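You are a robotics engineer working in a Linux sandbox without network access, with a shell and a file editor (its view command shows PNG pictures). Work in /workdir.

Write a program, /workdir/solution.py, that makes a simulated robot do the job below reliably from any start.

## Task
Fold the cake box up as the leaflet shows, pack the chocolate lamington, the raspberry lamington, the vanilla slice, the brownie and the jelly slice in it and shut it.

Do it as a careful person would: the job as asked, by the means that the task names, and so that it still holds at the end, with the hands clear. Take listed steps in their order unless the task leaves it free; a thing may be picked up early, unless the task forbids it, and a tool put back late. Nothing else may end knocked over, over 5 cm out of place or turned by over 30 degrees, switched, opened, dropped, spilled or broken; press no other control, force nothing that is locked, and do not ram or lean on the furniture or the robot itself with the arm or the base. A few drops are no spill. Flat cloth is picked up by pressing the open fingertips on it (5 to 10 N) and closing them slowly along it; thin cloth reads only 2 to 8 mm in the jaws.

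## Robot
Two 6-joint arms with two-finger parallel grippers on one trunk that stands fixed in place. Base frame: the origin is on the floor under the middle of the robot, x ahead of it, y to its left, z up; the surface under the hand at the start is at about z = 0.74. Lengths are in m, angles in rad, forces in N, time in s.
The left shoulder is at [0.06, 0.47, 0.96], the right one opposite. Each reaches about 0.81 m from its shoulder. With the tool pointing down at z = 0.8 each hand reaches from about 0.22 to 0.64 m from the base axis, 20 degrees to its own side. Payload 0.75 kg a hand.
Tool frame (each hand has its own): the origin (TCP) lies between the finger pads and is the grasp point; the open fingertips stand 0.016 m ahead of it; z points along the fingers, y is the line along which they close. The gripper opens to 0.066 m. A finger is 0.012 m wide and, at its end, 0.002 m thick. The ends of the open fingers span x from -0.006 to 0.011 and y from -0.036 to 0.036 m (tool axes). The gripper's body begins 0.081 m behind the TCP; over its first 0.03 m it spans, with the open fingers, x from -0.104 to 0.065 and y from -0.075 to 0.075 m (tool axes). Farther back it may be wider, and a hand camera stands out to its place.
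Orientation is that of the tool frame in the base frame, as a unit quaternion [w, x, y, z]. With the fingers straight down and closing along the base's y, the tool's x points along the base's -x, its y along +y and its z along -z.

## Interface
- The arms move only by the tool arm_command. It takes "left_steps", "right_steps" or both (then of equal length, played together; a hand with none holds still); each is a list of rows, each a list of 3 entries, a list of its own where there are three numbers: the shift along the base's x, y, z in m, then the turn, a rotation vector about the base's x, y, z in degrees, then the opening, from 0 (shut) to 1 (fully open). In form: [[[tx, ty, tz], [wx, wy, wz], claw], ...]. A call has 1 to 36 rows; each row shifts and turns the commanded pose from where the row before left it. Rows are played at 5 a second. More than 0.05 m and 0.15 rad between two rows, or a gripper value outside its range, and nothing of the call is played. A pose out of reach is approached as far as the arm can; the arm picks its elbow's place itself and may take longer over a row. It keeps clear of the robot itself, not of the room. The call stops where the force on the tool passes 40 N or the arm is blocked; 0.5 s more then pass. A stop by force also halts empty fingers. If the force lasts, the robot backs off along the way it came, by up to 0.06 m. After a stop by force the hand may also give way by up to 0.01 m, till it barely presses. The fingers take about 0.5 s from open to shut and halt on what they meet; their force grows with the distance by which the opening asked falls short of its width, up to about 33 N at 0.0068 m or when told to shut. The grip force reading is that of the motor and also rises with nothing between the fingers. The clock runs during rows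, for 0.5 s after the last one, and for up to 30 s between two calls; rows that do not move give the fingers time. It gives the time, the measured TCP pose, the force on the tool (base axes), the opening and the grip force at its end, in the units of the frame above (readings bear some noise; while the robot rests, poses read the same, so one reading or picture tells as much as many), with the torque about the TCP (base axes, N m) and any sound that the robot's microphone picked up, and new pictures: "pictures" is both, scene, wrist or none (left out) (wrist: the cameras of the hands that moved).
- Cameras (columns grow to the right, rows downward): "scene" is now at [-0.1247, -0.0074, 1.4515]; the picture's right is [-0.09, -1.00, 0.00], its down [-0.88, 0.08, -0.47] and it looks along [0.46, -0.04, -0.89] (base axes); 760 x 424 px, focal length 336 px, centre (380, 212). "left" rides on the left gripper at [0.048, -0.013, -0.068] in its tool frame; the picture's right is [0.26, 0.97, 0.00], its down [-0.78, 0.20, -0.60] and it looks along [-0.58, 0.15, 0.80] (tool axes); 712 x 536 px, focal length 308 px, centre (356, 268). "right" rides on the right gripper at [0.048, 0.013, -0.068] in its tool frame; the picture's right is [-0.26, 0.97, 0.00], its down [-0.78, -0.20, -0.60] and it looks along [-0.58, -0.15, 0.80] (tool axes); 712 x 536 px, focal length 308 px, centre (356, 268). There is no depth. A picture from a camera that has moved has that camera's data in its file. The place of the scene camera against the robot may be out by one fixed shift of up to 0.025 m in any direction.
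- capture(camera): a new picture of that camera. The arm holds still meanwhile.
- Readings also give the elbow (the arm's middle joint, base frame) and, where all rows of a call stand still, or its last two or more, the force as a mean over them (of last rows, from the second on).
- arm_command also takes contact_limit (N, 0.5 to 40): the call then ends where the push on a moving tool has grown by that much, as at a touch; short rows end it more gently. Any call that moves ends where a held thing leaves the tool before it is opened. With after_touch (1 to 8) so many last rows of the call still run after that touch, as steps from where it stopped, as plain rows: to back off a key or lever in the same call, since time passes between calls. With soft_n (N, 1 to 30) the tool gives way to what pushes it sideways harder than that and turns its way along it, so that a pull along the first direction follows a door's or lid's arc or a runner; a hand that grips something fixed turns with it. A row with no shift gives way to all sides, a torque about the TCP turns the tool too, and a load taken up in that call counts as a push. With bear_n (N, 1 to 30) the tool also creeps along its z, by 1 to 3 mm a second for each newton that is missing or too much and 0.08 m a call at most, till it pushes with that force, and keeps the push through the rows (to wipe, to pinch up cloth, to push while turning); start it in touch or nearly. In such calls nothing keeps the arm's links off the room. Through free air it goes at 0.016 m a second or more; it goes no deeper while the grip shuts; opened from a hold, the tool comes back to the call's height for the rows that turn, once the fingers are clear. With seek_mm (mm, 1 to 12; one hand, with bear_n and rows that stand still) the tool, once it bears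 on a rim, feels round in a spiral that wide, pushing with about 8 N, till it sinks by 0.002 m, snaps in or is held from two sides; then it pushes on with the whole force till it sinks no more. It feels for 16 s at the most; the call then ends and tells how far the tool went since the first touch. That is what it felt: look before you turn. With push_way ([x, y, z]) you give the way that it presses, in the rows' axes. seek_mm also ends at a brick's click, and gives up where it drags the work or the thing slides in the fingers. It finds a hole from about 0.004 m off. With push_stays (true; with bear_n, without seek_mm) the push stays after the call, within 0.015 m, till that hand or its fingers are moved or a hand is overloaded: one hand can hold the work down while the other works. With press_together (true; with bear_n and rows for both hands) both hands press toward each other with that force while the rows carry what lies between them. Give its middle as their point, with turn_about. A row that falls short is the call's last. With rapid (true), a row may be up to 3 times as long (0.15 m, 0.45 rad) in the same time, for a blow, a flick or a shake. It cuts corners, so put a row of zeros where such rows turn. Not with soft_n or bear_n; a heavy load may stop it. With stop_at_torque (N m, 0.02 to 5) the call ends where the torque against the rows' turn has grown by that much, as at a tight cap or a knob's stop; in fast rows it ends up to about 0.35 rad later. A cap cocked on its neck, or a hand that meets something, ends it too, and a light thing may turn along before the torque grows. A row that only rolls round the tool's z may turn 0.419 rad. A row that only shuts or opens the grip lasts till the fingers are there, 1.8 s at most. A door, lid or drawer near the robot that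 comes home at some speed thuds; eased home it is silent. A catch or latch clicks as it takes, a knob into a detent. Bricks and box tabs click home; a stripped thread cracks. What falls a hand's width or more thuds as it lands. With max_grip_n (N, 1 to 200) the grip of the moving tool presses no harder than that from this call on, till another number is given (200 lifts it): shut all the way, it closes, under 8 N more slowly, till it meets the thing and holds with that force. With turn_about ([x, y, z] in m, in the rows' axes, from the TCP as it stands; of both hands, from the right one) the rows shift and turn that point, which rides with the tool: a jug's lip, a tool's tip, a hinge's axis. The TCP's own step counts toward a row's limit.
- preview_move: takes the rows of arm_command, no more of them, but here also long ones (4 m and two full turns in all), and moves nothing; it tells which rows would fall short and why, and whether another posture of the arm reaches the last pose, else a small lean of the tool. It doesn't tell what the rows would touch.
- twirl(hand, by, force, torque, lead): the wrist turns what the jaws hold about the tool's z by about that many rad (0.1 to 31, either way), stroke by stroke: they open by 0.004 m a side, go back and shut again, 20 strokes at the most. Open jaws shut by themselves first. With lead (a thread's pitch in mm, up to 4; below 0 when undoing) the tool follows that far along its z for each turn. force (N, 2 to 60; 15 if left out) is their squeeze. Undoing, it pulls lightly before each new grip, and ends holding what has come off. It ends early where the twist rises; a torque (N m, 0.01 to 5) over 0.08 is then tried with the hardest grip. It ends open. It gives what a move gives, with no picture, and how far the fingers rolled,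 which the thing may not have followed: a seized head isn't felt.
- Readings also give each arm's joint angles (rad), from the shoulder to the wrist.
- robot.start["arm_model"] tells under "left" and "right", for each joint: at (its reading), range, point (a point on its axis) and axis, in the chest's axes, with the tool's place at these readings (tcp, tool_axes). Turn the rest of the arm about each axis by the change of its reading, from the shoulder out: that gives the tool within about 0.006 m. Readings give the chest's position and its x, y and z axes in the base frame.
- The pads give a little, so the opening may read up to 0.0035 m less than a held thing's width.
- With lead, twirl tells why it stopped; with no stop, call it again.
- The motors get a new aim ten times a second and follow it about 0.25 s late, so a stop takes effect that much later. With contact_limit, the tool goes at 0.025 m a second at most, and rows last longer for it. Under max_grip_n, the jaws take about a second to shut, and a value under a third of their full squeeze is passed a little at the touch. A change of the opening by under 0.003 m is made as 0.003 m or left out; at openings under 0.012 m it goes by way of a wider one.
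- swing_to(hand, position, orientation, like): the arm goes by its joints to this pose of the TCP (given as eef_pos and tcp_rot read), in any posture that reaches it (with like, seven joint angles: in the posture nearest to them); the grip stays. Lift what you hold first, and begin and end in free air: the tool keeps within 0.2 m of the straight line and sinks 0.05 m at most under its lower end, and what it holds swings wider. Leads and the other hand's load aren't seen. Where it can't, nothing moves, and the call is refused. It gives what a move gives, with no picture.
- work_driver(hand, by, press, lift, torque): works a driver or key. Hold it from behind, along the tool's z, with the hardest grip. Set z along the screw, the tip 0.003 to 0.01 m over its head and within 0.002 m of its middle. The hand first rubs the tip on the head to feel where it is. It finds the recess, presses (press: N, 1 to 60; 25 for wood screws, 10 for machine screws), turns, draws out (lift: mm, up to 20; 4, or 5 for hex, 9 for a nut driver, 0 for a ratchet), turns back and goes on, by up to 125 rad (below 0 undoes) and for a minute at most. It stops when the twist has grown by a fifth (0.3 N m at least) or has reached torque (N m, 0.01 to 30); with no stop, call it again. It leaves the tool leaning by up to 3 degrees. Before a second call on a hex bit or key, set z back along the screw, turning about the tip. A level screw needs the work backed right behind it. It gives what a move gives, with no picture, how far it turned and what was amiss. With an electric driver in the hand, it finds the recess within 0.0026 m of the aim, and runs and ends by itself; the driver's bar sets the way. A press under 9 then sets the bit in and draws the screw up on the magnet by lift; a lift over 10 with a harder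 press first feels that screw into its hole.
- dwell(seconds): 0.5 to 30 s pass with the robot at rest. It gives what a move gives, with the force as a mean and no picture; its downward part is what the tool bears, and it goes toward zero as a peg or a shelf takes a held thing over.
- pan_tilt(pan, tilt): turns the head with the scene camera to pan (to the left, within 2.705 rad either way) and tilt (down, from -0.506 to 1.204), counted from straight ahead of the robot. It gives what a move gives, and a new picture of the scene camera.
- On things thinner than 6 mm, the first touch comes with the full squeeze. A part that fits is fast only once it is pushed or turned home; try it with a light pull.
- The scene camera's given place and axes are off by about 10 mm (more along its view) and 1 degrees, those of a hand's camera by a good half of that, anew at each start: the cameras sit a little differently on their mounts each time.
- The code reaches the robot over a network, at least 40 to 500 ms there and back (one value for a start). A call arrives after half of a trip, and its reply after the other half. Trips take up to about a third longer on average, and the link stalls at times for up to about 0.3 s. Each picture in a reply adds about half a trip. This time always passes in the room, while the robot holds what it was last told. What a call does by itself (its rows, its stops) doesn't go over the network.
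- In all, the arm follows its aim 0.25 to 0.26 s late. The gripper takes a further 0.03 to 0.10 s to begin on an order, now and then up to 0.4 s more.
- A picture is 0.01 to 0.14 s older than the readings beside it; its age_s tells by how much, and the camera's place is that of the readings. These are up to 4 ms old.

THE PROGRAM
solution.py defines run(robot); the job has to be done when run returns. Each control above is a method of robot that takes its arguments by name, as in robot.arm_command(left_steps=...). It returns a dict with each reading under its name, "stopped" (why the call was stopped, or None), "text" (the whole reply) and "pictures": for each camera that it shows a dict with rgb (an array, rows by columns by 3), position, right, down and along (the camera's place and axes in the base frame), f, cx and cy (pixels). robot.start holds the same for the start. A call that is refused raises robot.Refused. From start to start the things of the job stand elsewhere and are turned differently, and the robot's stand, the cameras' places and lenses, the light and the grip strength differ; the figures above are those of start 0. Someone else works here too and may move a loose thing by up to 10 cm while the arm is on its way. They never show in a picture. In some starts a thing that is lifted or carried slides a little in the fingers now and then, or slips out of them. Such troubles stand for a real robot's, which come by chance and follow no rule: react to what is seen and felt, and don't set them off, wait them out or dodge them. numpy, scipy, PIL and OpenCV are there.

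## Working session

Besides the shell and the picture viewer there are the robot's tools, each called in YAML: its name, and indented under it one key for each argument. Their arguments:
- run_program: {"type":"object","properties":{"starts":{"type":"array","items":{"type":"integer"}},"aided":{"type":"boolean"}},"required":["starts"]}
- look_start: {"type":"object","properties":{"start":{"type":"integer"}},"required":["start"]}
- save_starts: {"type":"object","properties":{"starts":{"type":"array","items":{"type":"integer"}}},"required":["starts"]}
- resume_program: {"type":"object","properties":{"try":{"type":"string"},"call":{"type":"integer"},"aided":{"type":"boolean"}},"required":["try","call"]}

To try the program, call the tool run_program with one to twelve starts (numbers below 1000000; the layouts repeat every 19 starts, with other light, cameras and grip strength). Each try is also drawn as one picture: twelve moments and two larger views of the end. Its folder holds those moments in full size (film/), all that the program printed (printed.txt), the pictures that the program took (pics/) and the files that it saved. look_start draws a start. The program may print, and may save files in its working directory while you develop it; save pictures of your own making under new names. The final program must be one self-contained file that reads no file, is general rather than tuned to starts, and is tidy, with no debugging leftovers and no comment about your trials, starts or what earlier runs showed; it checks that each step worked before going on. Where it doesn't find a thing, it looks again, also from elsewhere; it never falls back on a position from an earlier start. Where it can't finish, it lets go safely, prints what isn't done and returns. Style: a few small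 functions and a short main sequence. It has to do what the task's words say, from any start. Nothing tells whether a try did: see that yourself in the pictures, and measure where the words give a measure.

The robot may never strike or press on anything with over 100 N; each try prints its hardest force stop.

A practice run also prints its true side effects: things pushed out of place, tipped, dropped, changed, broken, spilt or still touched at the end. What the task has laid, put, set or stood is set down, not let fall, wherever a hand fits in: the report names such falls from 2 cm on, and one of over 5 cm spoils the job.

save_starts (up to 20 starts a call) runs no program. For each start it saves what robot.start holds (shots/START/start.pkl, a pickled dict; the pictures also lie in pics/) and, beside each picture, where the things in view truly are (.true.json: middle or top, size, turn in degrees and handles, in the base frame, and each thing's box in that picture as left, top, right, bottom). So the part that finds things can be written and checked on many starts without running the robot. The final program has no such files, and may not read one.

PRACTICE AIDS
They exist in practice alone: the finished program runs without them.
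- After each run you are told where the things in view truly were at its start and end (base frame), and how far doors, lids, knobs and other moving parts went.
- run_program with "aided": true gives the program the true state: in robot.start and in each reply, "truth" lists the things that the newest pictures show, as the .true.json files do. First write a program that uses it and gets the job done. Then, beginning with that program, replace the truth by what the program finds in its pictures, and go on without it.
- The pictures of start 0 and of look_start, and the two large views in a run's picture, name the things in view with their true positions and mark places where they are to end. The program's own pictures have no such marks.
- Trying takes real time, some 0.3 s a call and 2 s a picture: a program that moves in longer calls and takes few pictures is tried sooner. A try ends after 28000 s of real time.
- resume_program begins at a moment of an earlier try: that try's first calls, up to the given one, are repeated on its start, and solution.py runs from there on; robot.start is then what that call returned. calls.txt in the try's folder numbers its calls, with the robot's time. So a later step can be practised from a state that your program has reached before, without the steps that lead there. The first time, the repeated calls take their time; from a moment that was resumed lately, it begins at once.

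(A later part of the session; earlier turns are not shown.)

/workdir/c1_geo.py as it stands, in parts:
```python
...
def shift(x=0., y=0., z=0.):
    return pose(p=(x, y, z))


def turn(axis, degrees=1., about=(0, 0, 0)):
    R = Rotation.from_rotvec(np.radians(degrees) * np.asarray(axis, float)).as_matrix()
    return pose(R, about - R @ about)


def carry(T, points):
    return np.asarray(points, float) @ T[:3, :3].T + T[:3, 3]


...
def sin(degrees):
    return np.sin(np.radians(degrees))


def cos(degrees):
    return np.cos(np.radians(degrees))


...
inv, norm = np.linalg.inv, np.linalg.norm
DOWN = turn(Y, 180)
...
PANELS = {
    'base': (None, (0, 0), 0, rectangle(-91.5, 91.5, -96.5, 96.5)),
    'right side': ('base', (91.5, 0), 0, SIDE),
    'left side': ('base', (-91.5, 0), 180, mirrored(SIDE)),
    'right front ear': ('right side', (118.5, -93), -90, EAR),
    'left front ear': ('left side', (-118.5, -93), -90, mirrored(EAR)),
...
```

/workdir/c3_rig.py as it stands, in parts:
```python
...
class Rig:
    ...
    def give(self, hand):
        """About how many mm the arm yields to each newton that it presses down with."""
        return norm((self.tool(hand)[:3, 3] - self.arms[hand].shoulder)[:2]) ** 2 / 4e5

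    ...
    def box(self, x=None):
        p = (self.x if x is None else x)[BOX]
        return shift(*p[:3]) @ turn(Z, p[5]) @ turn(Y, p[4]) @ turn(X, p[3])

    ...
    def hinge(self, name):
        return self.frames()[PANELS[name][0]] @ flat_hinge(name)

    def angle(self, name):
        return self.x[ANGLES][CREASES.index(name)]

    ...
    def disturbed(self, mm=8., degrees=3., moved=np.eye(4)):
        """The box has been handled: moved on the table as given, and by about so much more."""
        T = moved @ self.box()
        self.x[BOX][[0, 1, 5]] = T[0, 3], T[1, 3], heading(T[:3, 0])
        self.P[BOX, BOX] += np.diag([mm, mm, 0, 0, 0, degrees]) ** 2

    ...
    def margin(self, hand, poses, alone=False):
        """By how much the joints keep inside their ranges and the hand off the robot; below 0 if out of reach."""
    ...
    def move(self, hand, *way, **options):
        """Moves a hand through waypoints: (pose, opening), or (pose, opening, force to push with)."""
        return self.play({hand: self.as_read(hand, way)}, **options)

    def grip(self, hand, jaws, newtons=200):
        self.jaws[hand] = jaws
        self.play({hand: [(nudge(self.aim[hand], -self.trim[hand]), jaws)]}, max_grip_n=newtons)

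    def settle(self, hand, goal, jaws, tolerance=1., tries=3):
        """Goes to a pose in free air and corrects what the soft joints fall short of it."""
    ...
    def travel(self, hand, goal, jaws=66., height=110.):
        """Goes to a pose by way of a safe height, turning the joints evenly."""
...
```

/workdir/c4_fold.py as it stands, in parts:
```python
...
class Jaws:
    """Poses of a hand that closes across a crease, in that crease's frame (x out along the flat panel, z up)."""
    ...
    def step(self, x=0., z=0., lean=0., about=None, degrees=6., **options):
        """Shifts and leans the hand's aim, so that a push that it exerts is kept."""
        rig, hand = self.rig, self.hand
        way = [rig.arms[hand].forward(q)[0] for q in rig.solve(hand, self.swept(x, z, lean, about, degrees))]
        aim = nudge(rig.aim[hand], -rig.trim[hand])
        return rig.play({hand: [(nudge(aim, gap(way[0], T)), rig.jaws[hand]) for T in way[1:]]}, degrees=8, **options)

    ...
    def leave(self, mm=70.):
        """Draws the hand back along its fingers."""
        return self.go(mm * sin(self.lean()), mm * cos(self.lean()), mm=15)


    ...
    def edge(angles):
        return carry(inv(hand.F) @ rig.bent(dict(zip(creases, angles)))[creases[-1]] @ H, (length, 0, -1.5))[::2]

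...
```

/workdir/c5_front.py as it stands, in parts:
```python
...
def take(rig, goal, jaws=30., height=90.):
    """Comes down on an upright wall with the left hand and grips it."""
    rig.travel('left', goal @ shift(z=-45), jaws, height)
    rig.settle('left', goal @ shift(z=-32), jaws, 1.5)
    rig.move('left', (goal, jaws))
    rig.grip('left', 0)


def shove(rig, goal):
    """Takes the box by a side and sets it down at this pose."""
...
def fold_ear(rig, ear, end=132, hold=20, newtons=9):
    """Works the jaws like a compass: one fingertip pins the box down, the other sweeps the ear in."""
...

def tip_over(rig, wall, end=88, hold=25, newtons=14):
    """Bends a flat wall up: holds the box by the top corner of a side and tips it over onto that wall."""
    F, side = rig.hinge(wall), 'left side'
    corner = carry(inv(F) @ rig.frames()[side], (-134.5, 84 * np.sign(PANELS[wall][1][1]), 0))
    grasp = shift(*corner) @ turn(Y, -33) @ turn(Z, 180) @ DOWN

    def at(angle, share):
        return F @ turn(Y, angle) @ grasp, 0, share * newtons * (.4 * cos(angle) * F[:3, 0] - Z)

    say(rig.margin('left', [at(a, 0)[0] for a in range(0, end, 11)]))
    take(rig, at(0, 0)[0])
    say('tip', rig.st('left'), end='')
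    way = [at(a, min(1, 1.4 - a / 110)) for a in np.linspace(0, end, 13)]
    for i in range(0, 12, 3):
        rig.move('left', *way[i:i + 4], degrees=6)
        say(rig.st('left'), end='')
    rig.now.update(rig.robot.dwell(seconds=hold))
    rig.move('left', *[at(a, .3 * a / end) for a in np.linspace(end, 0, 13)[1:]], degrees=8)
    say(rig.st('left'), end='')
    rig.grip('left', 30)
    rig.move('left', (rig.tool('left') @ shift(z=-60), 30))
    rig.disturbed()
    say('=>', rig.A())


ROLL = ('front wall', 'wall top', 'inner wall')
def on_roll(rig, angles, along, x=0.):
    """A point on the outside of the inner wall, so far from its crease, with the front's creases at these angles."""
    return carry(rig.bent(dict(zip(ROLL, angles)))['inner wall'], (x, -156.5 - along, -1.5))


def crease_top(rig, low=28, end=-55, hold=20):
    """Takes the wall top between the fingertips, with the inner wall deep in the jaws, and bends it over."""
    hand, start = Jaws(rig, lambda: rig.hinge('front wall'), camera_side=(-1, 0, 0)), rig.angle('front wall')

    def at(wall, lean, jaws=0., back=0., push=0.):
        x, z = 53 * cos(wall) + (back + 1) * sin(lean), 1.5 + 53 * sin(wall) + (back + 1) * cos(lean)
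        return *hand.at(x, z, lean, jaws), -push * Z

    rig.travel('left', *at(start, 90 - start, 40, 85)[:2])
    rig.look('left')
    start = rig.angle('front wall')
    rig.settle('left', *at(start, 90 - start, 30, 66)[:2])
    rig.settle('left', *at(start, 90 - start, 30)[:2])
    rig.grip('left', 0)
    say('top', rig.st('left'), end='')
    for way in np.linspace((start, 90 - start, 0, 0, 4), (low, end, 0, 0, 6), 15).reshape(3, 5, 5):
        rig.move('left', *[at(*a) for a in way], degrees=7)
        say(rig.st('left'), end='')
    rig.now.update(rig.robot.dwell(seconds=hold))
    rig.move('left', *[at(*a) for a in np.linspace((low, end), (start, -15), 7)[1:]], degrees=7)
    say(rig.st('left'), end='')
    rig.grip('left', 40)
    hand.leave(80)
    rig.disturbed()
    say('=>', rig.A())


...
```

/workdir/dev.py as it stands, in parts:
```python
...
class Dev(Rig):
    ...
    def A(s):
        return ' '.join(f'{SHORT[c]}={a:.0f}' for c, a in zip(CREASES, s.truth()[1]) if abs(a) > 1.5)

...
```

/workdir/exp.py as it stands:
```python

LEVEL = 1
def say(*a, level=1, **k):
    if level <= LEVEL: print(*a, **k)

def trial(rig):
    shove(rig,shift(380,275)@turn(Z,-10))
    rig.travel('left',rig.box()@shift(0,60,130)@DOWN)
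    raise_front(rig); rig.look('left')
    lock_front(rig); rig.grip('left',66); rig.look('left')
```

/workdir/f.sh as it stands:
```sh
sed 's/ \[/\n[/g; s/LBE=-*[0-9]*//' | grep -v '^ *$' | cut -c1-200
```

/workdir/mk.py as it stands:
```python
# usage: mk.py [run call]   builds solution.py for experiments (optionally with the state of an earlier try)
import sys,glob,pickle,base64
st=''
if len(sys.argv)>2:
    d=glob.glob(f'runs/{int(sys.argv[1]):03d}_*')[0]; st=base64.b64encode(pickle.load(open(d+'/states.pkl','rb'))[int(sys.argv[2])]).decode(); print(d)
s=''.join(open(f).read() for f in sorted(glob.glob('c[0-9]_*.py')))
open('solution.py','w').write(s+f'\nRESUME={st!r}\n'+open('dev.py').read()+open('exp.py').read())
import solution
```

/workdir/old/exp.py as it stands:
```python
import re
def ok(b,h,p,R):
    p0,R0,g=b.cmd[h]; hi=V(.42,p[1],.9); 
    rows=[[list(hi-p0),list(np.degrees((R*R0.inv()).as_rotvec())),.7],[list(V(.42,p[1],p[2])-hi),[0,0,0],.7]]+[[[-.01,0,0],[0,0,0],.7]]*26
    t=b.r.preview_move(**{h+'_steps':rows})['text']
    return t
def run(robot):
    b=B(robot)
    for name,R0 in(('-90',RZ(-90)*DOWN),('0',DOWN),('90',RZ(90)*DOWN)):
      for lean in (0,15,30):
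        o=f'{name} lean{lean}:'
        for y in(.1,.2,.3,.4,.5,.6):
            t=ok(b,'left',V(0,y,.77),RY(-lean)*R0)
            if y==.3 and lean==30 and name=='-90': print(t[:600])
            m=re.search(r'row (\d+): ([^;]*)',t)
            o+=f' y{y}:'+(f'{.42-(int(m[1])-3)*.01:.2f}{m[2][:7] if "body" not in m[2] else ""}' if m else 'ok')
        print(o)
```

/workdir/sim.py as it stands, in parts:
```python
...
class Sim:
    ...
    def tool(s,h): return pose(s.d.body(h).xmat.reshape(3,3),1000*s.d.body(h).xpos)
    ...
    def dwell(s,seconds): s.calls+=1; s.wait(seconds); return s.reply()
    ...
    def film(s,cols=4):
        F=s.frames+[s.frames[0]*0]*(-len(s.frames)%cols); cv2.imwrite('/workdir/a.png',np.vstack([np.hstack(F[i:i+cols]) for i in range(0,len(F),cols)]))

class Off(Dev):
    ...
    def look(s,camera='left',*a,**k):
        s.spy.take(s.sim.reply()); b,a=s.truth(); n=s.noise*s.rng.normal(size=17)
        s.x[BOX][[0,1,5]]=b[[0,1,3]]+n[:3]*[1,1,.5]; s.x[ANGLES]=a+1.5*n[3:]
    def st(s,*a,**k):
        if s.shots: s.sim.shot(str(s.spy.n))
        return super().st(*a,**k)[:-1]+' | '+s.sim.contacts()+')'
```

```bash
cd /workdir; python3 - <<'E'
s=open('c5_front.py').read()
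a=s.index('def crease_top')
s=s[:a]+'''def crease_top(rig, low=35, end=-52, hold=20):
    """Takes the front wall's rim between the fingertips, with the inner wall deep in the jaws, and bends the wall top over."""
    hand = Jaws(rig, lambda: rig.hinge('front wall'), camera_side=(-1, 0, 0))

    def at(wall, lean, back=-2., push=0., jaws=0.):
        x, z = 53 * cos(wall) + back * sin(lean), 1.5 + 53 * sin(wall) + back * cos(lean)
        return *hand.at(x, z, lean, jaws), -push * Z

    start = rig.angle('front wall')
    rig.travel('left', *at(start, 90 - start, 85, jaws=66)[:2])
    rig.look('left')
    start = rig.angle('front wall')
    rig.settle('left', *at(start, 90 - start, 66, jaws=30)[:2])
    rig.settle('left', *at(start, 90 - start, jaws=30)[:2])
    rig.grip('left', 0, 14)
    say('top', rig.st('left'), end='')
    for way in np.linspace((start, 90 - start, -2, 2), (low, end, 4, 5), 15).reshape(3, 5, 4):
        rig.move('left', *[at(*a) for a in way], degrees=7)
        say(rig.st('left'), end='')
    rig.now.update(rig.robot.dwell(seconds=hold))
    rig.move('left', *[at(*a) for a in np.linspace((low, end, 4), (start, -10, 4), 7)[1:]], degrees=7)
    say(rig.st('left'), end='')
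    rig.grip('left', 40)
    hand.leave(80)
    rig.disturbed()
    say('=>', rig.A())


def lock_front(rig, slide=8):
    """Rolls the inner wall over the ears and down, with the other finger behind the front wall, and squeezes it home."""
    hand = Jaws(rig, lambda: rig.hinge('front wall'), camera_side=(-1, 0, 0))
    rest, ahead = np.array([rig.angle(name) for name in ROLL]), rig.box()[:3, 1]

    def at(angles, newtons=0., drag=slide, off=0., along=38):
        """The inner fingertip on the inner wall; while that is steep, the finger's back bears on its edge."""
        slope = sum(angles) - 180
        lean = np.interp(slope, (-50, -10, 30, 90), (-25, 14, 14, 0))
        off += 11 * sin(max(0, lean - 22 - slope - 90 - 2 * lean)) + 2.4 * max(0, sin(lean - slope))
        x, _, z = carry(inv(hand.F), on_roll(rig, angles, along)) + off * np.array([-sin(slope), 0, cos(slope)])
        jaws = 66 if slope < 0 else min(66, (1.5 + 12 * cos(slope) ** 2 + 53 * cos(angles[0]) - x) / cos(lean))
        return *hand.at(x - drag, z, lean, jaws, -1), newtons * (-Z + (.2 - max(0, slope) / 110) * ahead)

    rig.travel('left', *at(rest, 0, 0, 16, 75)[:2])
    rig.settle('left', *at(rest, 0, 0, 6)[:2], tries=1)
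    say('lock', rig.st('left'), end='')
    level = (86, 78, 12)
    for a, u in zip(np.linspace(rest, level, 7), np.linspace(0, 1, 7)):
        rig.move('left', at(a, 2 + 3 * u, slide * u), mm=6)
        say(rig.st('left'), end='')
    for a in np.linspace(level, (90, 90, 90), 7)[1:]:
        rig.move('left', at(a, 8), mm=5)
        say(rig.st('left'), end='')
    rig.grip('left', 0)
    say(rig.st('left'), end='')
    hand.step(z=-12 * rig.give('left'))
    say(rig.st('left'), end='')
    rig.grip('left', 36)
    hand.leave(70)
    rig.disturbed()
    say('=>', rig.A())
'''
s=s.replace("11 * sin(max(0, lean - 22 - slope - 90 - 2 * lean))","11 * sin(max(0, lean - 68 - slope + 50 if 0 else -slope - 68 - lean))")
s=s.replace("lean - 68 - slope + 50 if 0 else ","")
open('c5_front.py','w').write(s)
E
cat > t2.py <<'E'
exec(open('sim.py').read()); exec(open('exp.py').read())
for fw,wt,k in eval(sys.argv[1]):
    sim=Sim((380,380,0),dict(RS=85,LS=85,RFE=80,LFE=80,FW=fw,WT=wt),pad=3.5,**k); rig=Off(sim); print(fw,wt,k)
    sim.zoom=1.3; sim.view=(90,0); rig.shots=True; sim.centre=rig.hinge('front wall')[:3,3]+[0,20,60]
    lock_front(rig); print(sim.peak)
sim.film(5)
E
python3 t2.py '[(50,35,{}),(50,55,{})]' | sh f.sh | sed 's/F[-0-9,]* b/b/'
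```

```text
50 35 {}
lock 
[3](-1,-186,98 w66 g1 b1,1,-0 y0 RS=82 LS=82 RFE=82 LFE=82 FW=48 WT=35 | Lf+1/IW:1)
[4](0,-176,99 w66 g0 b1,8,-0 y0 RS=82 LS=82 RFE=82 LFE=82 FW=48 WT=35 | Lf+1/IW:1)
[5](0,-155,104 w66 g0 b1,23,-0 y0 RS=82 LS=82 RFE=82 LFE=82 FW=50 WT=35 | Lf+1/IW:1)
[6](-0,-134,104 w66 g1 b1,42,-0 y-0 RS=82 LS=82 RFE=82 LFE=82 FW=50 WT=35 IW=2 | Lf+1/IW:1)
[7](2,-117,104 w66 g2 b2,42,-0 y0 RS=82 LS=82 RFE=82 LFE=81 FW=50 WT=47 IW=6 | Lf+1/IW:5)
[8](1,-101,85 w66 g1 b2,43,-0 y0 RS=81 LS=81 RFE=83 LFE=83 FW=61 WT=50 IW=7 | Lf+1/IW:2)
[9](1,-94,71 w66 g1 b2,43,-0 y0 RS=81 LS=80 RFE=84 LFE=84 FW=66 WT=56 IW=8 | Lf+1/IW:6)
[10](1,-77,57 w66 g0 b2,43,-0 y0 RS=80 LS=80 RFE=89 LFE=89 FW=73 WT=71 IW=13 | IW/RFE:2 IW/LFE:2 Lf+1/IW:10)
[11](1,-70,48 w59 g2 b2,43,-0 y0 RS=90 LS=90 RFE=93 LFE=93 FW=74 WT=91 IW=15 | IW/RFE:5 IW/LFE:6 Lf+1/IW:16)
[12](1,-68,47 w55 g4 b2,43,-0 y0 RS=90 LS=90 RFE=89 LFE=89 FW=74 WT=91 IW=16 | IW/RFE:15 IW/LFE:15 Lf+1/IW:30) 
[13] force stop
[13](-0,-62,50 w45 g1 b2,43,-0 y0 RS=89 LS=89 RFE=89 LFE=89 FW=75 WT=85 IW=20 | Lf+1/IW:7) 
[14] force stop
[14](0,-58,51 w37 g1 b3,43,-0 y0 RS=89 LS=89 RFE=89 LFE=89 FW=75 WT=84 IW=21 | Lf+1/IW:7) 
[15] force stop
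[15](1,-54,52 w28 g11 b3,43,-0 y0 RS=90 LS=90 RFE=89 LFE=89 FW=75 WT=84 IW=25 | IW/RFE:1 Lf-1/FW:10 Lf+1/IW:10) 
[16] force stop
[16](1,-54,51 w22 g33 b3,43,-0 y0 RS=90 LS=90 RFE=89 LFE=89 FW=79 WT=65 IW=56 | IW/RFE:9 IW/LFE:9 Lf-1/FW:32 Lf+1/IW:29)
[17](1,-54,51 w22 g33 b3,43,-0 y0 RS=90 LS=90 RFE=89 LFE=89 FW=79 WT=65 IW=56 | IW/RFE:9 IW/LFE:9 Lf-1/FW:33 Lf+1/IW:28)
[18](1,-54,51 w22 g33 b3,43,-0 y0 RS=90 LS=90 RFE=89 LFE=89 FW=79 WT=65 IW=56 | IW/RFE:10 IW/LFE:10 Lf-1/FW:32 Lf+1/IW:30)=> RS=87 LS=87 RFE=86 LFE=86 FW=54 WT=50 IW=27
{}
50 55 {}
lock 
[3](-0,-165,102 w66 g0 b-0,-0,-0 y-0 RS=82 LS=82 RFE=82 LFE=82 FW=49 WT=55 | )
[4](-1,-159,101 w66 g0 b0,2,-0 y0 RS=82 LS=82 RFE=82 LFE=82 FW=49 WT=55 | )
[5](-1,-141,102 w66 g0 b1,17,-0 y0 RS=82 LS=82 RFE=82 LFE=82 FW=50 WT=55 IW=2 | Lf+1/IW:1)
[6](-1,-124,100 w66 g1 b0,19,-0 y-0 RS=82 LS=82 RFE=82 LFE=82 FW=55 WT=61 IW=3 | Lf+1/IW:2)
[7](-2,-112,90 w66 g1 b-0,24,-0 y-0 RS=82 LS=82 RFE=83 LFE=83 FW=55 WT=67 IW=5 | Lf+1/IW:2)
[8](-1,-102,78 w66 g1 b-0,24,-0 y-0 RS=81 LS=81 RFE=83 LFE=83 FW=60 WT=75 IW=7 | Lf+1/IW:3)
[9](-1,-92,65 w66 g0 b-0,24,-0 y-0 RS=81 LS=81 RFE=86 LFE=86 FW=65 WT=82 IW=9 | IW/RFE:1 IW/LFE:1 Lf+1/IW:4)
[10](-1,-78,55 w66 g0 b-0,24,-0 y-0 RS=83 LS=83 RFE=101 LFE=102 FW=76 WT=82 IW=10 | IW/RFE:4 IW/LFE:4 Lf+1/IW:8)
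[11](-1,-73,47 w59 g2 b-0,24,-0 y-0 RS=90 LS=90 RFE=102 LFE=101 FW=77 WT=92 IW=13 | IW/RFE:11 IW/LFE:9 Lf+1/IW:15)
[12](-1,-70,44 w55 g4 b-0,24,-0 y-0 RS=91 LS=91 RFE=101 LFE=98 FW=78 WT=84 IW=25 | base/RFE:18 IW/RFE:19 IW/LFE:22 Lf+1/IW:25)
[13](-2,-64,42 w46 g7 b0,24,-0 y0 RS=92 LS=91 RFE=102 LFE=98 FW=81 WT=68 IW=49 | base/RFE:53 base/LFE:9 IW/RFE:56 IW/LFE:13 Lf+1/IW:39)
[14](-0,-72,21 w33 g2 b0,20,-0 y0 RS=90 LS=90 RFE=90 LFE=90 FW=89 WT=90 IW=68 | WT/RFE:3 IW/RFE:3 WT/LFE:4 IW/LFE:3 Lf+1/IW:6)
[15](-3,-84,15 w22 g2 b-1,3,-0 y-0 RS=90 LS=90 RFE=90 LFE=90 FW=89 WT=92 IW=71 | WT/RFE:3 IW/RFE:2 WT/LFE:3 IW/LFE:2 Lf-1/FW:1 Lf+1/IW:5)  CLICK
[16](-9,-102,15 w10 g0 b-5,-9,-0 y-1 RS=90 LS=90 RFE=89 LFE=89 FW=90 WT=90 IW=90 | WT/RFE:2 WT/LFE:2)
[17](-9,-103,15 w9 g33 b-6,-9,0 y-0 RS=90 LS=90 RFE=90 LFE=90 FW=90 WT=90 IW=91 | FW/RFE:1 WT/RFE:3 IW/RFE:12 FW/LFE:1 WT/LFE:1 IW/LFE:12 Lf-1/FW:33 Lf+1/IW:33)
[18](-8,-103,14 w9 g33 b-5,-10,-0 y-0 RS=90 LS=90 RFE=90 LFE=90 FW=90 WT=90 IW=91 | FW/RFE:1 WT/RFE:2 IW/RFE:12 FW/LFE:1 WT/LFE:1 IW/LFE:12 Lf-1/FW:32 Lf+1/IW:33)=> RS=90 LS=90 RFE=90 LFE=90 F
{}
```

```bash
cd /workdir; python3 - <<'E'
s=open('c5_front.py').read()
a=s.index('def lock_front')
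s=s[:a]+'''def lock_front(rig, slide=30, along=36):
    """Rolls the inner wall over the ears and down, with the other finger behind the front wall, and squeezes it home.

    The inner finger's back takes the wall's edge along. It overshoots, so that the box slides and the front wall stands up.
    """
    hand = Jaws(rig, lambda: rig.hinge('front wall'), camera_side=(-1, 0, 0))
    rest, ahead = np.array([rig.angle(name) for name in ROLL]), rig.box()[:3, 1]
    x, _, z = carry(inv(hand.F), on_roll(rig, rest, 49))
    first, level = np.array([x + 15, z - 8, -22]), np.array([-3 - along - slide, 66, 8])

    def rolling(slope):
        x, z = -7 - along * cos(slope) - 1.5 * sin(slope), 54.5 - along * sin(slope) + 1.5 * cos(slope)
        lean = 14 * cos(slope)
        jaws = min(66, (1.5 + 12 * cos(slope) ** 2 - x) / cos(lean))
        return *hand.at(x - slide - 3, z, lean, jaws, -1), 8 * (-Z + (.3 - slope / 110) * ahead)

    rig.travel('left', *hand.at(*first + [12, 30, 0], finger=-1))
    rig.settle('left', *hand.at(*first + [4, 0, 0], finger=-1))
    say('lock', rig.st('left'), end='')
    for u in np.linspace(0, 1, 7)[1:]:
        rig.move('left', (*hand.at(*first + np.array([u, min(1, 1.15 * u), u]) * (level - first), finger=-1), 2 * ahead - 3 * Z), mm=6)
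        say(rig.st('left'), end='')
    for slope in np.linspace(0, 90, 7):
        rig.move('left', rolling(slope), mm=5)
        say(rig.st('left'), end='')
    rig.grip('left', 0)
    say(rig.st('left'), end='')
    hand.step(z=-12 * rig.give('left'))
    say(rig.st('left'), end='')
    rig.grip('left', 36)
    hand.leave(70)
    rig.disturbed()
    say('=>', rig.A())
'''
open('c5_front.py','w').write(s)
E
sed -i 's/RFE=80,LFE=80/RFE=72,LFE=72/' t2.py
python3 t2.py '[(50,35,{}),(50,55,{})]' | sh f.sh | sed 's/F[-0-9,]* b/b/'
```

```text
50 35 {}
lock 
[5](-0,-193,98 w66 g0 b0,0,-0 y0 RS=78 LS=78 RFE=76 LFE=76 FW=46 WT=35 | )
[6](-0,-167,93 w66 g1 b-0,1,-0 y-0 RS=77 LS=78 RFE=77 LFE=77 FW=48 WT=47 IW=6 | Lf+1/IW:4)
[7](1,-142,84 w66 g1 b0,1,-0 y0 RS=76 LS=76 RFE=80 LFE=80 FW=60 WT=53 IW=9 | Lf+1/IW:2)
[8](1,-125,80 w66 g1 b0,1,-0 y0 RS=75 LS=75 RFE=84 LFE=84 FW=71 WT=57 IW=9 | Lf+1/IW:6)
[9](1,-107,74 w66 g1 b0,1,-0 y0 RS=75 LS=75 RFE=101 LFE=101 FW=86 WT=56 IW=8 | IW/RFE:2 IW/LFE:2 Lf+1/IW:6)
[10](0,-87,68 w66 g1 b-0,11,-0 y0 RS=78 LS=78 RFE=112 LFE=112 FW=94 WT=54 IW=9 | IW/RFE:2 IW/LFE:2 Lf+1/IW:6)
[11](-0,-65,64 w66 g1 b-1,33,-0 y-0 RS=80 LS=80 RFE=111 LFE=111 FW=94 WT=56 IW=9 | WT/RFE:1 IW/RFE:3 WT/LFE:1 IW/LFE:3 Lf+1/IW:7)
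[12](-1,-58,56 w58 g1 b-1,33,-0 y-0 RS=82 LS=82 RFE=115 LFE=115 FW=95 WT=60 IW=15 | FW/RFE:7 WT/RFE:1 IW/RFE:15 FW/LFE:7 WT/LFE:1 IW/LFE:15 Lf+1/IW:21)
[13](-1,-57,54 w57 g1 b-0,33,-0 y-0 RS=83 LS=83 RFE=116 LFE=116 FW=94 WT=60 IW=20 | FW/RFE:10 IW/RFE:26 FW/LFE:8 IW/LFE:24 Lf+1/IW:31)
[14](-1,-55,52 w51 g3 b-0,33,-0 y0 RS=84 LS=84 RFE=116 LFE=116 FW=94 WT=60 IW=27 | FW/RFE:10 IW/RFE:33 FW/LFE:9 IW/LFE:32 Lf+1/IW:40) 
[15] force stop
[15](-1,-54,53 w46 g0 b-0,33,-0 y0 RS=85 LS=85 RFE=100 LFE=100 FW=92 WT=60 IW=28 | FW/RFE:1 IW/RFE:1 FW/LFE:1 IW/LFE:1 Lf+1/IW:7)
[16](1,-49,21 w31 g2 b-0,33,-0 y0 RS=90 LS=90 RFE=90 LFE=90 FW=91 WT=92 IW=53 | FW/RFE:2 WT/RFE:9 FW/LFE:1 WT/LFE:4 Lf+1/IW:6)
[17](0,-55,17 w21 g3 b-0,33,-0 y0 RS=90 LS=90 RFE=89 LFE=89 FW=89 WT=92 IW=72 | WT/RFE:3 IW/RFE:1 WT/LFE:1 IW/LFE:1 Lf-1/FW:1 Lf+1/IW:6)  CLICK
[18](-7,-72,15 w10 g0 b-4,21,-0 y-1 RS=90 LS=90 RFE=90 LFE=90 FW=90 WT=90 IW=90 | WT/RFE:1 WT/LFE:1)
[19](-7,-73,15 w9 g33 b-5,20,0 y-0 RS=90 LS=90 RFE=90 LFE=90 FW=90 WT=90 IW=91 | FW/RFE:1 WT/RFE:2 IW/RFE:12 FW/LFE:1 WT/LFE:1 IW/LFE:12 Lf-1/FW:33 Lf+1/IW:33)
[20](-7,-73,15 w9 g33 b-5,20,-0 y0 RS=90 LS=90 RFE=90 LFE=90 FW=90 WT=90 IW=91 | FW/RFE:1 WT/RFE:1 IW/RFE:13 FW/LFE:1 WT/LFE:2 IW/LFE:13 Lf-1/FW:32 Lf+1/IW:34)=> RS=90 LS=90 RFE=90 LFE=90 FW=9
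{}
50 55 {}
lock 
[3](-0,-173,98 w66 g0 b-0,0,0 y-0 RS=78 LS=78 RFE=76 LFE=76 FW=46 WT=55 | )
[4](-1,-147,90 w66 g1 b-1,1,-0 y-0 RS=77 LS=77 RFE=77 LFE=78 FW=51 WT=64 IW=4 | Lf+1/IW:2)
[5](0,-131,86 w66 g1 b-0,1,-0 y-0 RS=76 LS=76 RFE=80 LFE=80 FW=60 WT=68 IW=5 | Lf+1/IW:3)
[6](1,-114,80 w66 g1 b0,4,-0 y-0 RS=75 LS=75 RFE=84 LFE=84 FW=69 WT=70 IW=6 | IW/RFE:1 IW/LFE:1 Lf+1/IW:4)
[7](1,-97,74 w66 g1 b0,10,-0 y-0 RS=76 LS=76 RFE=97 LFE=97 FW=78 WT=70 IW=6 | IW/RFE:2 IW/LFE:2 Lf+1/IW:5)
[8](1,-80,68 w66 g1 b1,20,-0 y-0 RS=77 LS=77 RFE=106 LFE=106 FW=84 WT=70 IW=6 | IW/RFE:3 IW/LFE:3 Lf+1/IW:5)
[9](1,-60,64 w66 g1 b1,38,-0 y-0 RS=79 LS=79 RFE=106 LFE=106 FW=84 WT=72 IW=7 | IW/RFE:3 IW/LFE:3 Lf+1/IW:5)
[10](1,-44,52 w58 g0 b1,38,-0 y-0 RS=85 LS=85 RFE=122 LFE=122 FW=93 WT=74 IW=9 | FW/RFE:1 IW/RFE:8 FW/LFE:1 IW/LFE:8 Lf+1/IW:11)
[11](1,-44,51 w57 g2 b1,38,-0 y0 RS=86 LS=86 RFE=122 LFE=122 FW=93 WT=74 IW=11 | FW/RFE:5 IW/RFE:19 FW/LFE:5 IW/LFE:19 Lf+1/IW:23)
[12](1,-42,49 w51 g4 b1,38,-0 y0 RS=88 LS=88 RFE=122 LFE=122 FW=92 WT=75 IW=15 | FW/RFE:9 IW/RFE:25 FW/LFE:7 IW/LFE:27 Lf+1/IW:36) 
[13] force stop
[13](0,-41,51 w46 g0 b1,38,-0 y0 RS=88 LS=88 RFE=96 LFE=96 FW=90 WT=78 IW=11 | WT/RFE:1 WT/LFE:1 Lf+1/IW:4)
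[14](1,-47,22 w31 g2 b1,38,-0 y0 RS=90 LS=90 RFE=89 LFE=89 FW=89 WT=94 IW=54 | WT/RFE:10 IW/RFE:1 WT/LFE:9 IW/LFE:1 Lf+1/IW:7)
[15](0,-53,17 w21 g3 b1,35,-0 y-0 RS=90 LS=90 RFE=89 LFE=89 FW=89 WT=94 IW=70 | WT/RFE:16 IW/RFE:2 WT/LFE:7 IW/LFE:2 Lf-1/FW:1 Lf+1/IW:6)  CLICK
[16](-7,-72,15 w10 g0 b-4,21,-0 y-1 RS=90 LS=90 RFE=90 LFE=90 FW=90 WT=90 IW=90 | WT/RFE:1 WT/LFE:1)
[17](-7,-73,15 w9 g33 b-5,20,0 y-0 RS=90 LS=90 RFE=90 LFE=90 FW=90 WT=90 IW=91 | FW/RFE:1 WT/RFE:2 IW/RFE:12 FW/LFE:1 WT/LFE:2 IW/LFE:12 Lf-1/FW:33 Lf+1/IW:33)
[18](-6,-74,15 w9 g33 b-4,20,-0 y-0 RS=90 LS=90 RFE=90 LFE=90 FW=90 WT=90 IW=91 | FW/RFE:1 WT/RFE:2 IW/RFE:12 FW/LFE:1 WT/LFE:2 IW/LFE:12 Lf-1/FW:33 Lf+1/IW:33)=> RS=90 LS=90 RFE=90 LFE=90 FW=
{}
```

```bash
cd /workdir; python3 - <<'E'
s=open('c5_front.py').read()
s=s.replace('''    for slope in np.linspace(0, 90, 7):
''','''    for slope in (6, -12, 12, -6, 15, 30, 45, 60, 75, 90):
''')
s=s.replace("def tip_over(rig, wall, end=88, hold=25, newtons=14):","def tip_over(rig, wall, end=88, hold=1, newtons=14):")
s=s.replace("""    rig.now.update(rig.robot.dwell(seconds=hold))
    rig.move('left', *[at(a, .3""","""    for _ in range(hold):
        rig.now.update(rig.robot.dwell(seconds=30))
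    rig.move('left', *[at(a, .3""")
open('c5_front.py','w').write(s)
E
sed -i 's/RFE=72,LFE=72/RFE=80,LFE=80/' t2.py
python3 t2.py '[(50,45,{})]' | sh f.sh | sed 's/F[-0-9,]* b/b/' | tail -17
cat > exp.py <<'E'

LEVEL = 1
def say(*a, level=1, **k):
    if level <= LEVEL: print(*a, **k)

def trial(rig):
    shove(rig,shift(380,370))
    for e in ('right front ear','left front ear'):
        fold_ear(rig,e); rig.grip('left',66); rig.look('left')
    if min(rig.angle('right front ear'),rig.angle('left front ear'))<60: return
    tip_over(rig,'front wall',hold=3); rig.grip('left',66); rig.look('left')
E
python3 mk.py 38 117
```

```text
[6](1,-115,81 w66 g1 b0,0,-0 y0 RS=81 LS=81 RFE=86 LFE=86 FW=73 WT=65 IW=7 | Lf+1/IW:4)
[7](1,-98,75 w66 g1 b0,4,-0 y0 RS=80 LS=80 RFE=95 LFE=95 FW=84 WT=63 IW=8 | IW/RFE:2 IW/LFE:2 Lf+1/IW:4)
[8](1,-80,68 w66 g1 b0,15,-0 y0 RS=82 LS=82 RFE=104 LFE=104 FW=90 WT=63 IW=8 | IW/RFE:2 IW/LFE:3 Lf+1/IW:4)
[9](1,-60,64 w66 g1 b0,34,-0 y0 RS=82 LS=82 RFE=103 LFE=103 FW=90 WT=65 IW=8 | IW/RFE:2 IW/LFE:2 Lf+1/IW:4)
[10](0,-51,50 w58 g0 b0,34,-0 y0 RS=87 LS=87 RFE=109 LFE=109 FW=92 WT=72 IW=17 | FW/RFE:4 IW/RFE:13 FW/LFE:4 IW/LFE:13 Lf+1/IW:13)
[11](0,-42,57 w56 g1 b-0,40,-0 y0 RS=87 LS=87 RFE=96 LFE=96 FW=91 WT=69 IW=10 | WT/RFE:1 WT/LFE:1 Lf+1/IW:3)
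[12](0,-42,44 w57 g1 b-0,40,-0 y0 RS=89 LS=89 RFE=96 LFE=96 FW=91 WT=82 IW=17 | FW/RFE:1 WT/RFE:1 IW/RFE:3 FW/LFE:1 WT/LFE:1 IW/LFE:3 Lf+1/IW:7)
[13](0,-41,52 w58 g0 b-0,41,-0 y-0 RS=89 LS=89 RFE=93 LFE=93 FW=91 WT=75 IW=12 | WT/RFE:1 Lf+1/IW:3)
[14](0,-41,42 w57 g1 b-0,41,-0 y0 RS=89 LS=89 RFE=93 LFE=93 FW=91 WT=85 IW=17 | WT/RFE:4 WT/LFE:4 Lf+1/IW:7)
[15](0,-41,34 w51 g1 b-0,41,-0 y0 RS=90 LS=90 RFE=92 LFE=92 FW=90 WT=91 IW=25 | WT/RFE:3 WT/LFE:2 Lf+1/IW:7)
[16](0,-44,28 w42 g2 b-0,40,-0 y0 RS=90 LS=90 RFE=89 LFE=90 FW=89 WT=92 IW=40 | WT/RFE:3 WT/LFE:4 Lf+1/IW:7)
[17](0,-48,23 w31 g2 b-0,35,-0 y-0 RS=90 LS=90 RFE=90 LFE=89 FW=88 WT=89 IW=56 | WT/RFE:1 WT/LFE:1 Lf+1/IW:6)
[18](-1,-56,18 w21 g3 b-1,32,-0 y-0 RS=90 LS=90 RFE=89 LFE=89 FW=89 WT=89 IW=74 | WT/RFE:1 IW/RFE:1 WT/LFE:1 IW/LFE:1 Lf-1/FW:2 Lf+1/IW:6)  CLICK
[19](-7,-74,18 w10 g0 b-5,20,-0 y-1 RS=90 LS=90 RFE=90 LFE=90 FW=90 WT=90 IW=90 | WT/RFE:3 WT/LFE:3)
[20](-7,-74,18 w9 g33 b-6,19,0 y-0 RS=90 LS=90 RFE=89 LFE=89 FW=90 WT=90 IW=91 | FW/RFE:1 WT/RFE:1 IW/RFE:11 FW/LFE:1 IW/LFE:11 Lf-1/FW:33 Lf+1/IW:33)
[21](-6,-74,18 w9 g33 b-6,19,-0 y-0 RS=90 LS=90 RFE=89 LFE=89 FW=90 WT=90 IW=91 | FW/RFE:1 WT/RFE:2 IW/RFE:11 FW/LFE:1 IW/LFE:11 Lf-1/FW:32 Lf+1/IW:34)=> RS=90 LS=90 RFE=89 LFE=90 FW=90 WT=90 
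{}
runs/038_start10
```

resume_program:
  try: "038_start10"
  call: 117
  aided: true

```text
start 10: the program ran to its end; ended at 500 s after 57 calls; force stops 0; side effects: none; picture: runs/042_start10/film.png
truly, at the start (base frame, m): cake box middle [0.409, 0.338, 0.741], turned 4.0 degrees; chocolate lamington middle [0.464, -0.157, 0.764], turned 58.0 degrees; cake box inside top [0.409, 0.34, 0.743], turned 4.0 degrees; raspberry lamington middle [0.505, -0.091, 0.764], turned 58.0 degrees; vanilla slice middle [0.392, -0.112, 0.763], turned 58.0 degrees; brownie middle [0.432, -0.047, 0.762], turned 58.0 degrees; jelly slice middle [0.327, -0.046, 0.763], turned 58.0 degrees; cake box front wall middle [0.418, 0.215, 0.741], turned to -0.0 degrees (shut 90.0, open 0.0); cake box wall top middle [0.42, 0.185, 0.741], turned to -0.0 degrees (shut 90.0, open 0.0); cake box left front ear middle [0.3, 0.207, 0.741], turned to -0.0 degrees (shut 90.0, open 0.0); cake box inner wall middle [0.423, 0.156, 0.741], turned to -0.0 degrees (shut 90.0, open 0.0); cake box left side middle [0.291, 0.329, 0.741], turned to 0.0 degrees (shut 90.0, open 0.0); cake box right front ear middle [0.536, 0.225, 0.741], turned to -0.0 degrees (shut 90.0, open 0.0); cake box right side middle [0.526, 0.347, 0.741], turned to 0.0 degrees (shut 90.0, open 0.0); cake board middle [0.412, -0.08, 0.745], turned 58.0 degrees; cake box back wall middle [0.399, 0.461, 0.741], turned to -0.0 degrees (shut 90.0, open 0.0)
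truly, at the end (base frame, m): cake box middle [0.369, 0.377, 0.742], turned 0.0 degrees; chocolate lamington middle [0.464, -0.157, 0.764], turned 58.0 degrees; cake box inside top [0.369, 0.378, 0.743], turned 0.0 degrees; raspberry lamington middle [0.505, -0.091, 0.764], turned 58.0 degrees; vanilla slice middle [0.392, -0.112, 0.763], turned 58.0 degrees; brownie middle [0.432, -0.047, 0.762], turned 58.0 degrees; jelly slice middle [0.327, -0.046, 0.763], turned 58.0 degrees; cake box left side middle [0.276, 0.377, 0.768], turned to 86.4 degrees (shut 90.0, open 0.0); cake box left front ear middle [0.304, 0.281, 0.77], turned to 84.6 degrees (shut 90.0, open 0.0); cake box wall top middle [0.368, 0.246, 0.786], turned to 0.9 degrees (shut 90.0, open 0.0); cake box front wall middle [0.368, 0.264, 0.763], turned to 52.2 degrees (shut 90.0, open 0.0); cake box inner wall middle [0.368, 0.228, 0.81], turned to 1.1 degrees (shut 90.0, open 0.0); cake box left back ear middle [0.271, 0.499, 0.768], turned to -10.3 degrees (shut 90.0, open 0.0); cake box right front ear middle [0.44, 0.276, 0.775], turned to 76.1 degrees (shut 90.0, open 0.0); cake box right side middle [0.468, 0.376, 0.767], turned to 72.8 degrees (shut 90.0, open 0.0); cake box back wall middle [0.37, 0.5, 0.742], turned to -0.0 degrees (shut 90.0, open 0.0)
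truly, parts that move: cake box front wall turns from 90 (shut) to 0 (open) degrees: -0 at the start, -0 to 95 on the way, 52.2 at the end; cake box wall top turns from 90 (shut) to 0 (open) degrees: -0 at the start, -0 to 1 on the way, 0.9 at the end; cake box left front ear turns from 90 (shut) to 0 (open) degrees: -0 at the start, -5.4 to 137.3 on the way, 84.6 at the end; cake box inner wall turns from 90 (shut) to 0 (open) degrees: -0 at the start, -0 to 1.3 on the way, 1.1 at the end; cake box left side turns from 90 (shut) to 0 (open) degrees: 0 at the start, 0 to 90.2 on the way, 86.4 at the end; cake box right front ear turns from 90 (shut) to 0 (open) degrees: -0 at the start, -1.9 to 129.5 on the way, 76.1 at the end; cake box right side turns from 90 (shut) to 0 (open) degrees: 0 at the start, 0 to 81.4 on the way, 72.8 at the end; cake box back wall turns from 90 (shut) to 0 (open) degrees: -0 at the start, -10.6 to 0.2 on the way, -0 at the end
00:13:08
shove  [125](-128,51,34 w2 g34 F0,-1,4 b-38,49,1 y-3 RS=81 LS=89 RFE=-2 LFE=-5 LBE=-10)[-0.6  0.2 -0.  -0.   0.  -0.1] RS=81 LS=86 RFE=-2 LFE=-5 LBE=-10
1 25.124221240976603
ear  [136](60,-117,7 w66 g0 F3,2,21 b-6,3,0 y-1 RS=81 LS=86 RFE=2 LFE=-5 LBE=-10) [137](50,-116,7 w45 g0 F4,0,9 b-5,3,0 y-1 RS=81 LS=86 RFE=47 LFE=-5 LBE=-10) [138](40,-106,10 w41 g0 F-9,8,24 b-5,3,0 y-1 RS=79 LS=86 RFE=100 LFE=-5 LBE=-10) [139](43,-98,15 w64 g0 F1,-1,10 b-5,0,0 y-1 RS=72 LS=86 RFE=129 LFE=-5 LBE=-10)=> RS=73 LS=86 RFE=77 LFE=-5 LBE=-10
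-1 34.22412262857578
ear  [150](-61,-121,6 w65 g0 F-2,2,23 b-1,2,0 y1 RS=73 LS=86 RFE=77 LBE=-10) [151](-53,-119,6 w44 g0 F-6,5,23 b-2,1,0 y-0 RS=73 LS=84 RFE=77 LFE=42 LBE=-10) [152](-42,-108,10 w41 g0 F2,3,11 b-2,1,0 y-0 RS=73 LS=80 RFE=77 LFE=96 LBE=-10) [153](-45,-98,15 w65 g0 F6,-2,7 b-2,-0,0 y-0 RS=73 LS=75 RFE=77 LFE=127 LBE=-10)=> RS=73 LS=76 RFE=77 LFE=76 LBE=-10
11.081566884475194
tip  [162](-99,-84,45 w2 g33 F-0,0,2 b-8,2,0 y1 RS=73 LS=88 RFE=77 LFE=75 LBE=-10) [163](-103,-104,47 w2 g33 F-5,7,19 b-15,-5,31 y3 RS=73 LS=88 RFE=76 LFE=76 LBE=-10 FW=19 BW=-3) [164](-102,-126,42 w2 g34 F-0,5,21 b-15,-29,68 y4 RS=73 LS=86 RFE=76 LFE=82 LBE=-10 FW=44 BW=-3) [165](-104,-142,27 w2 g33 F2,-2,15 b-16,-65,92 y5 RS=73 LS=82 RFE=84 LFE=86 LBE=-10 FW=73 BW=-2)  [166] the left upper arm leant on something, up to 4 N
 [166](-107,-143,10 w2 g33 F-1,2,16 b-15,-96,96 y5 RS=73 LS=82 RFE=106 LFE=137 LBE=-10 FW=95 BW=-10) [170](-99,-83,47 w2 g33 F-2,5,15 b-10,9,14 y0 RS=73 LS=90 RFE=76 LFE=88 LBE=-10 FW=53 BW=-3)=> RS=73 LS=86 RFE=76 LFE=85 LBE=-10 FW=52
real 327 calls 174
```

```bash
cd /workdir
cat >> c5_front.py <<'E'


def square(rig, side):
    """Pinches a side that has sagged outward upright again."""
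    x = 93 * np.sign(PANELS[side][1][0])
    take(rig, max((rig.box() @ shift(x, 0, 34) @ turn(Z, yaw) @ DOWN for yaw in (90, -90)), key=lambda T: rig.margin('left', [T])), 44)
    rig.move('left', (rig.tool('left'), 30), (shift(z=60) @ rig.tool('left'), 30))
    rig.disturbed(4, 2)
    say('square', rig.A())
E
cat > exp.py <<'E'

LEVEL = 1
def say(*a, level=1, **k):
    if level <= LEVEL: print(*a, **k)

def trial(rig):
    square(rig,'right side')
    crease_top(rig); rig.grip('left',66); rig.look('left')
    if rig.angle('wall top')<25: return
    lock_front(rig); rig.look('left')
E
python3 mk.py 42 174
```

```text
runs/042_start10
```

resume_program:
  try: "042_start10"
  call: 174
  aided: true

```text
start 10: the program ran to its end; ended at 600 s after 49 calls; force stops 0; side effects: slice box front is still touched; slice box inner is still touched; picture: runs/043_start10/film.png
truly, at the start (base frame, m): cake box middle [0.409, 0.338, 0.741], turned 4.0 degrees; chocolate lamington middle [0.464, -0.157, 0.764], turned 58.0 degrees; cake box inside top [0.409, 0.34, 0.743], turned 4.0 degrees; raspberry lamington middle [0.505, -0.091, 0.764], turned 58.0 degrees; vanilla slice middle [0.392, -0.112, 0.763], turned 58.0 degrees; brownie middle [0.432, -0.047, 0.762], turned 58.0 degrees; jelly slice middle [0.327, -0.046, 0.763], turned 58.0 degrees; cake box front wall middle [0.418, 0.215, 0.741], turned to -0.0 degrees (shut 90.0, open 0.0); cake box wall top middle [0.42, 0.185, 0.741], turned to -0.0 degrees (shut 90.0, open 0.0); cake box left front ear middle [0.3, 0.207, 0.741], turned to -0.0 degrees (shut 90.0, open 0.0); cake box inner wall middle [0.423, 0.156, 0.741], turned to -0.0 degrees (shut 90.0, open 0.0); cake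 box left side middle [0.291, 0.329, 0.741], turned to 0.0 degrees (shut 90.0, open 0.0); cake box right front ear middle [0.536, 0.225, 0.741], turned to -0.0 degrees (shut 90.0, open 0.0); cake box right side middle [0.526, 0.347, 0.741], turned to 0.0 degrees (shut 90.0, open 0.0); cake board middle [0.412, -0.08, 0.745], turned 58.0 degrees; cake box back wall middle [0.399, 0.461, 0.741], turned to -0.0 degrees (shut 90.0, open 0.0)
truly, at the end (base frame, m): cake box middle [0.354, 0.387, 0.795], turned 0.0 degrees; chocolate lamington middle [0.464, -0.157, 0.764], turned 58.0 degrees; cake box inside top [0.354, 0.389, 0.796], turned 0.0 degrees; raspberry lamington middle [0.505, -0.091, 0.764], turned 58.0 degrees; vanilla slice middle [0.392, -0.112, 0.763], turned 58.0 degrees; brownie middle [0.432, -0.047, 0.762], turned 58.0 degrees; jelly slice middle [0.327, -0.046, 0.763], turned 58.0 degrees; cake box inner wall middle [0.354, 0.319, 0.841], turned to 53.5 degrees (shut 90.0, open 0.0); cake box front wall middle [0.354, 0.296, 0.839], turned to 88.0 degrees (shut 90.0, open 0.0); cake box wall top middle [0.354, 0.303, 0.865], turned to 89.4 degrees (shut 90.0, open 0.0); cake box right side middle [0.446, 0.391, 0.821], turned to 89.4 degrees (shut 90.0, open 0.0); cake box left side middle [0.262, 0.392, 0.821], turned to 89.4 degrees (shut 90.0, open 0.0); cake box back wall middle [0.354, 0.508, 0.773], turned to 1.9 degrees (shut 90.0, open 0.0); cake box right back ear middle [0.447, 0.512, 0.798], turned to -0.9 degrees (shut 90.0, open 0.0); cake box left back ear middle [0.257, 0.512, 0.798], turned to -10.2 degrees (shut 90.0, open 0.0); cake box lid middle [0.355, 0.625, 0.758], turned to 2.0 degrees (shut 90.0, open 0.0)
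truly, parts that move: cake box front wall turns from 90 (shut) to 0 (open) degrees: -0 at the start, -0 to 95 on the way, 88 at the end; cake box wall top turns from 90 (shut) to 0 (open) degrees: -0 at the start, -0.1 to 100.6 on the way, 89.4 at the end; cake box left front ear turns from 90 (shut) to 0 (open) degrees: -0 at the start, -5.4 to 137.3 on the way, 89.5 at the end; cake box inner wall turns from 90 (shut) to 0 (open) degrees: -0 at the start, -0 to 67.1 on the way, 53.5 at the end; cake box left side turns from 90 (shut) to 0 (open) degrees: 0 at the start, 0 to 90.2 on the way, 89.4 at the end; cake box right front ear turns from 90 (shut) to 0 (open) degrees: -0 at the start, -1.9 to 129.5 on the way, 89.5 at the end; cake box right side turns from 90 (shut) to 0 (open) degrees: 0 at the start, 0 to 90.4 on the way, 89.4 at the end; cake box back wall turns from 90 (shut) to 0 (open) degrees: -0 at the start, -10.6 to 1.9 on the way, 1.9 at the end
00:25:28
square RS=84 LS=86 RFE=82 LFE=84 LBE=-10 FW=51
top  [190](0,-127,44 w3 g14 F4,-5,-0 b-3,4,0 y0 RS=83 LS=86 RFE=82 LFE=84 LBE=-10 FW=51) [191](-1,-131,42 w4 g15 F3,-3,2 b-6,0,0 y0 RS=82 LS=86 RFE=81 LFE=84 LBE=-10 FW=52 WT=15 IW=5) [192](-2,-134,41 w4 g15 F3,-1,3 b-6,0,0 y0 RS=82 LS=86 RFE=80 LFE=83 LBE=-10 FW=48 WT=53 IW=5) [193](-3,-138,35 w2 g12 F3,-2,7 b-6,3,0 y-1 RS=82 LS=85 RFE=77 LFE=81 LBE=-10 FW=36 WT=99 IW=4) [195](0,-129,49 w2 g12 F-4,1,1 b-7,1,2 y1 RS=80 LS=84 RFE=80 LFE=83 LBE=-10 FW=52 WT=48)=> RS=80 LS=84 RFE=79 LFE=82 LBE=-10 FW=52 WT=48
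lock  [202](1,-171,102 w66 g0 F-5,2,0 b-2,2,0 y0 RS=80 LS=84 RFE=79 LFE=82 LBE=-10 FW=52 WT=48) [203](3,-140,92 w66 g0 F-1,-0,2 b-2,3,-1 y0 RS=79 LS=84 RFE=80 LFE=83 LBE=-10 FW=55 WT=66) [204](2,-123,86 w66 g0 F-1,1,2 b-2,4,-1 y0 RS=78 LS=83 RFE=83 LFE=85 LBE=-10 FW=64 WT=71 IW=2) [205](1,-106,80 w66 g0 F0,-0,3 b-2,9,0 y0 RS=78 LS=83 RFE=85 LFE=86 LBE=-10 FW=71 WT=74 IW=3) [206](1,-88,73 w66 g0 F-1,0,1 b-3,15,-1 y0 RS=79 LS=83 RFE=96 LFE=89 LBE=-10 FW=79 WT=74 IW=4) [207](1,-70,66 w66 g0 F0,-0,2 b-3,24,-1 y0 RS=81 LS=84 RFE=105 LFE=98 LBE=-10 FW=85 WT=75 IW=4) [208](1,-53,63 w66 g0 F0,1,2 b-3,38,-1 y0 RS=82 LS=84 RFE=106 LFE=99 LBE=-10 FW=86 WT=75 IW=5) [209](-1,-42,45 w57 g0 F-2,2,4 b-4,39,-1 y-1 RS=90 LS=90 RFE=110 LFE=102 LBE=-10 FW=90 WT=87 IW=9) [210](-0,-38,56 w57 g0 F1,-1,-4 b-4,44,-1 y-1 RS=88 LS=88 RFE=89 LFE=89 LBE=-10 FW=86 WT=81 IW=5) [211](-1,-41,42 w57 g1 F2,1,6 b-5,43,-1 y-1 RS=90 LS=90 RFE=89 LFE=89 LBE=-10 FW=84 WT=94 IW=11) [212](-2,-40,52 w57 g0 F0,0,-3 b-6,43,-1 y-1 RS=88 LS=88 RFE=89 LFE=89 LBE=-10 FW=84 WT=87 IW=6) [213](-0,-43,42 w57 g1 F0,2,7 b-5,40,-1 y-1 RS=90 LS=90 RFE=89 LFE=89 LBE=-10 FW=84 WT=93 IW=13) [214](-1,-47,33 w50 g2 F4,-0,6 b-5,35,-1 y-1 RS=90 LS=90 RFE=89 LFE=89 LBE=-10 FW=85 WT=87 IW=32) [215](-4,-52,26 w41 g1 F2,0,4 b-8,28,-1 y-1 RS=90 LS=90 RFE=90 LFE=90 LBE=-10 FW=88 WT=90 IW=41) [216](-5,-57,21 w28 g1 F2,0,6 b-9,29,-1 y-1 RS=90 LS=90 RFE=90 LFE=90 LBE=-10 FW=89 WT=97 IW=52) [217](-6,-60,20 w21 g8 F1,3,12 b-10,29,-1 y0 RS=90 LS=90 RFE=90 LFE=90 LBE=-10 FW=89 WT=97 IW=63) [218](-5,-65,19 w21 g31 F1,4,15 b-10,24,-1 y0 RS=90 LS=90 RFE=90 LFE=90 LBE=-10 FW=89 WT=95 IW=65) [219](-5,-65,20 w21 g31 F2,4,15 b-10,24,-1 y0 RS=90 LS=90 RFE=90 LFE=90 LBE=-10 FW=89 WT=95 IW=66) [220](-5,-65,19 w21 g31 F-1,6,22 b-10,24,-1 y0 RS=90 LS=90 RFE=90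 LFE=90 LBE=-10 FW=89 WT=94 IW=67)=> RS=89 LS=89 RFE=90 LFE=90 LBE=-10 FW=88 WT=90 IW=54 BW=2
real 135 calls 223
```

```bash
cd /workdir; ls runs/043_start10 runs/043_start10/film runs/043_start10/pics | head -50; tail -12 runs/043_start10/calls.txt | cut -c1-200
```

```text
runs/043_start10:
calls.txt
film
film.png
looks.pkl
pics
printed.txt
see_182_left.jpg
see_199_left.jpg
see_223_left.jpg
solution.py
states.pkl

runs/043_start10/film:
00_254s.png
01_269s.png
02_299s.png
03_322s.png
04_340s.png
05_368s.png
06_429s.png
07_460s.png
08_491s.png
09_518s.png
10_584s.png
11_600s.png

runs/043_start10/pics:
216_left.json
216_left.png
224_left.json
224_left.png
243_left.json
243_left.png
268_left.json
268_left.png
212 585.5 s arm_command
213 587.3 s arm_command
214 588.8 s arm_command
215 590.0 s arm_command
216 591.2 s arm_command
217 593.1 s arm_command
218 594.4 s arm_command
219 595.5 s arm_command
220 596.6 s arm_command
221 597.6 s arm_command
222 599.7 s arm_command
223 600.0 s capture
```

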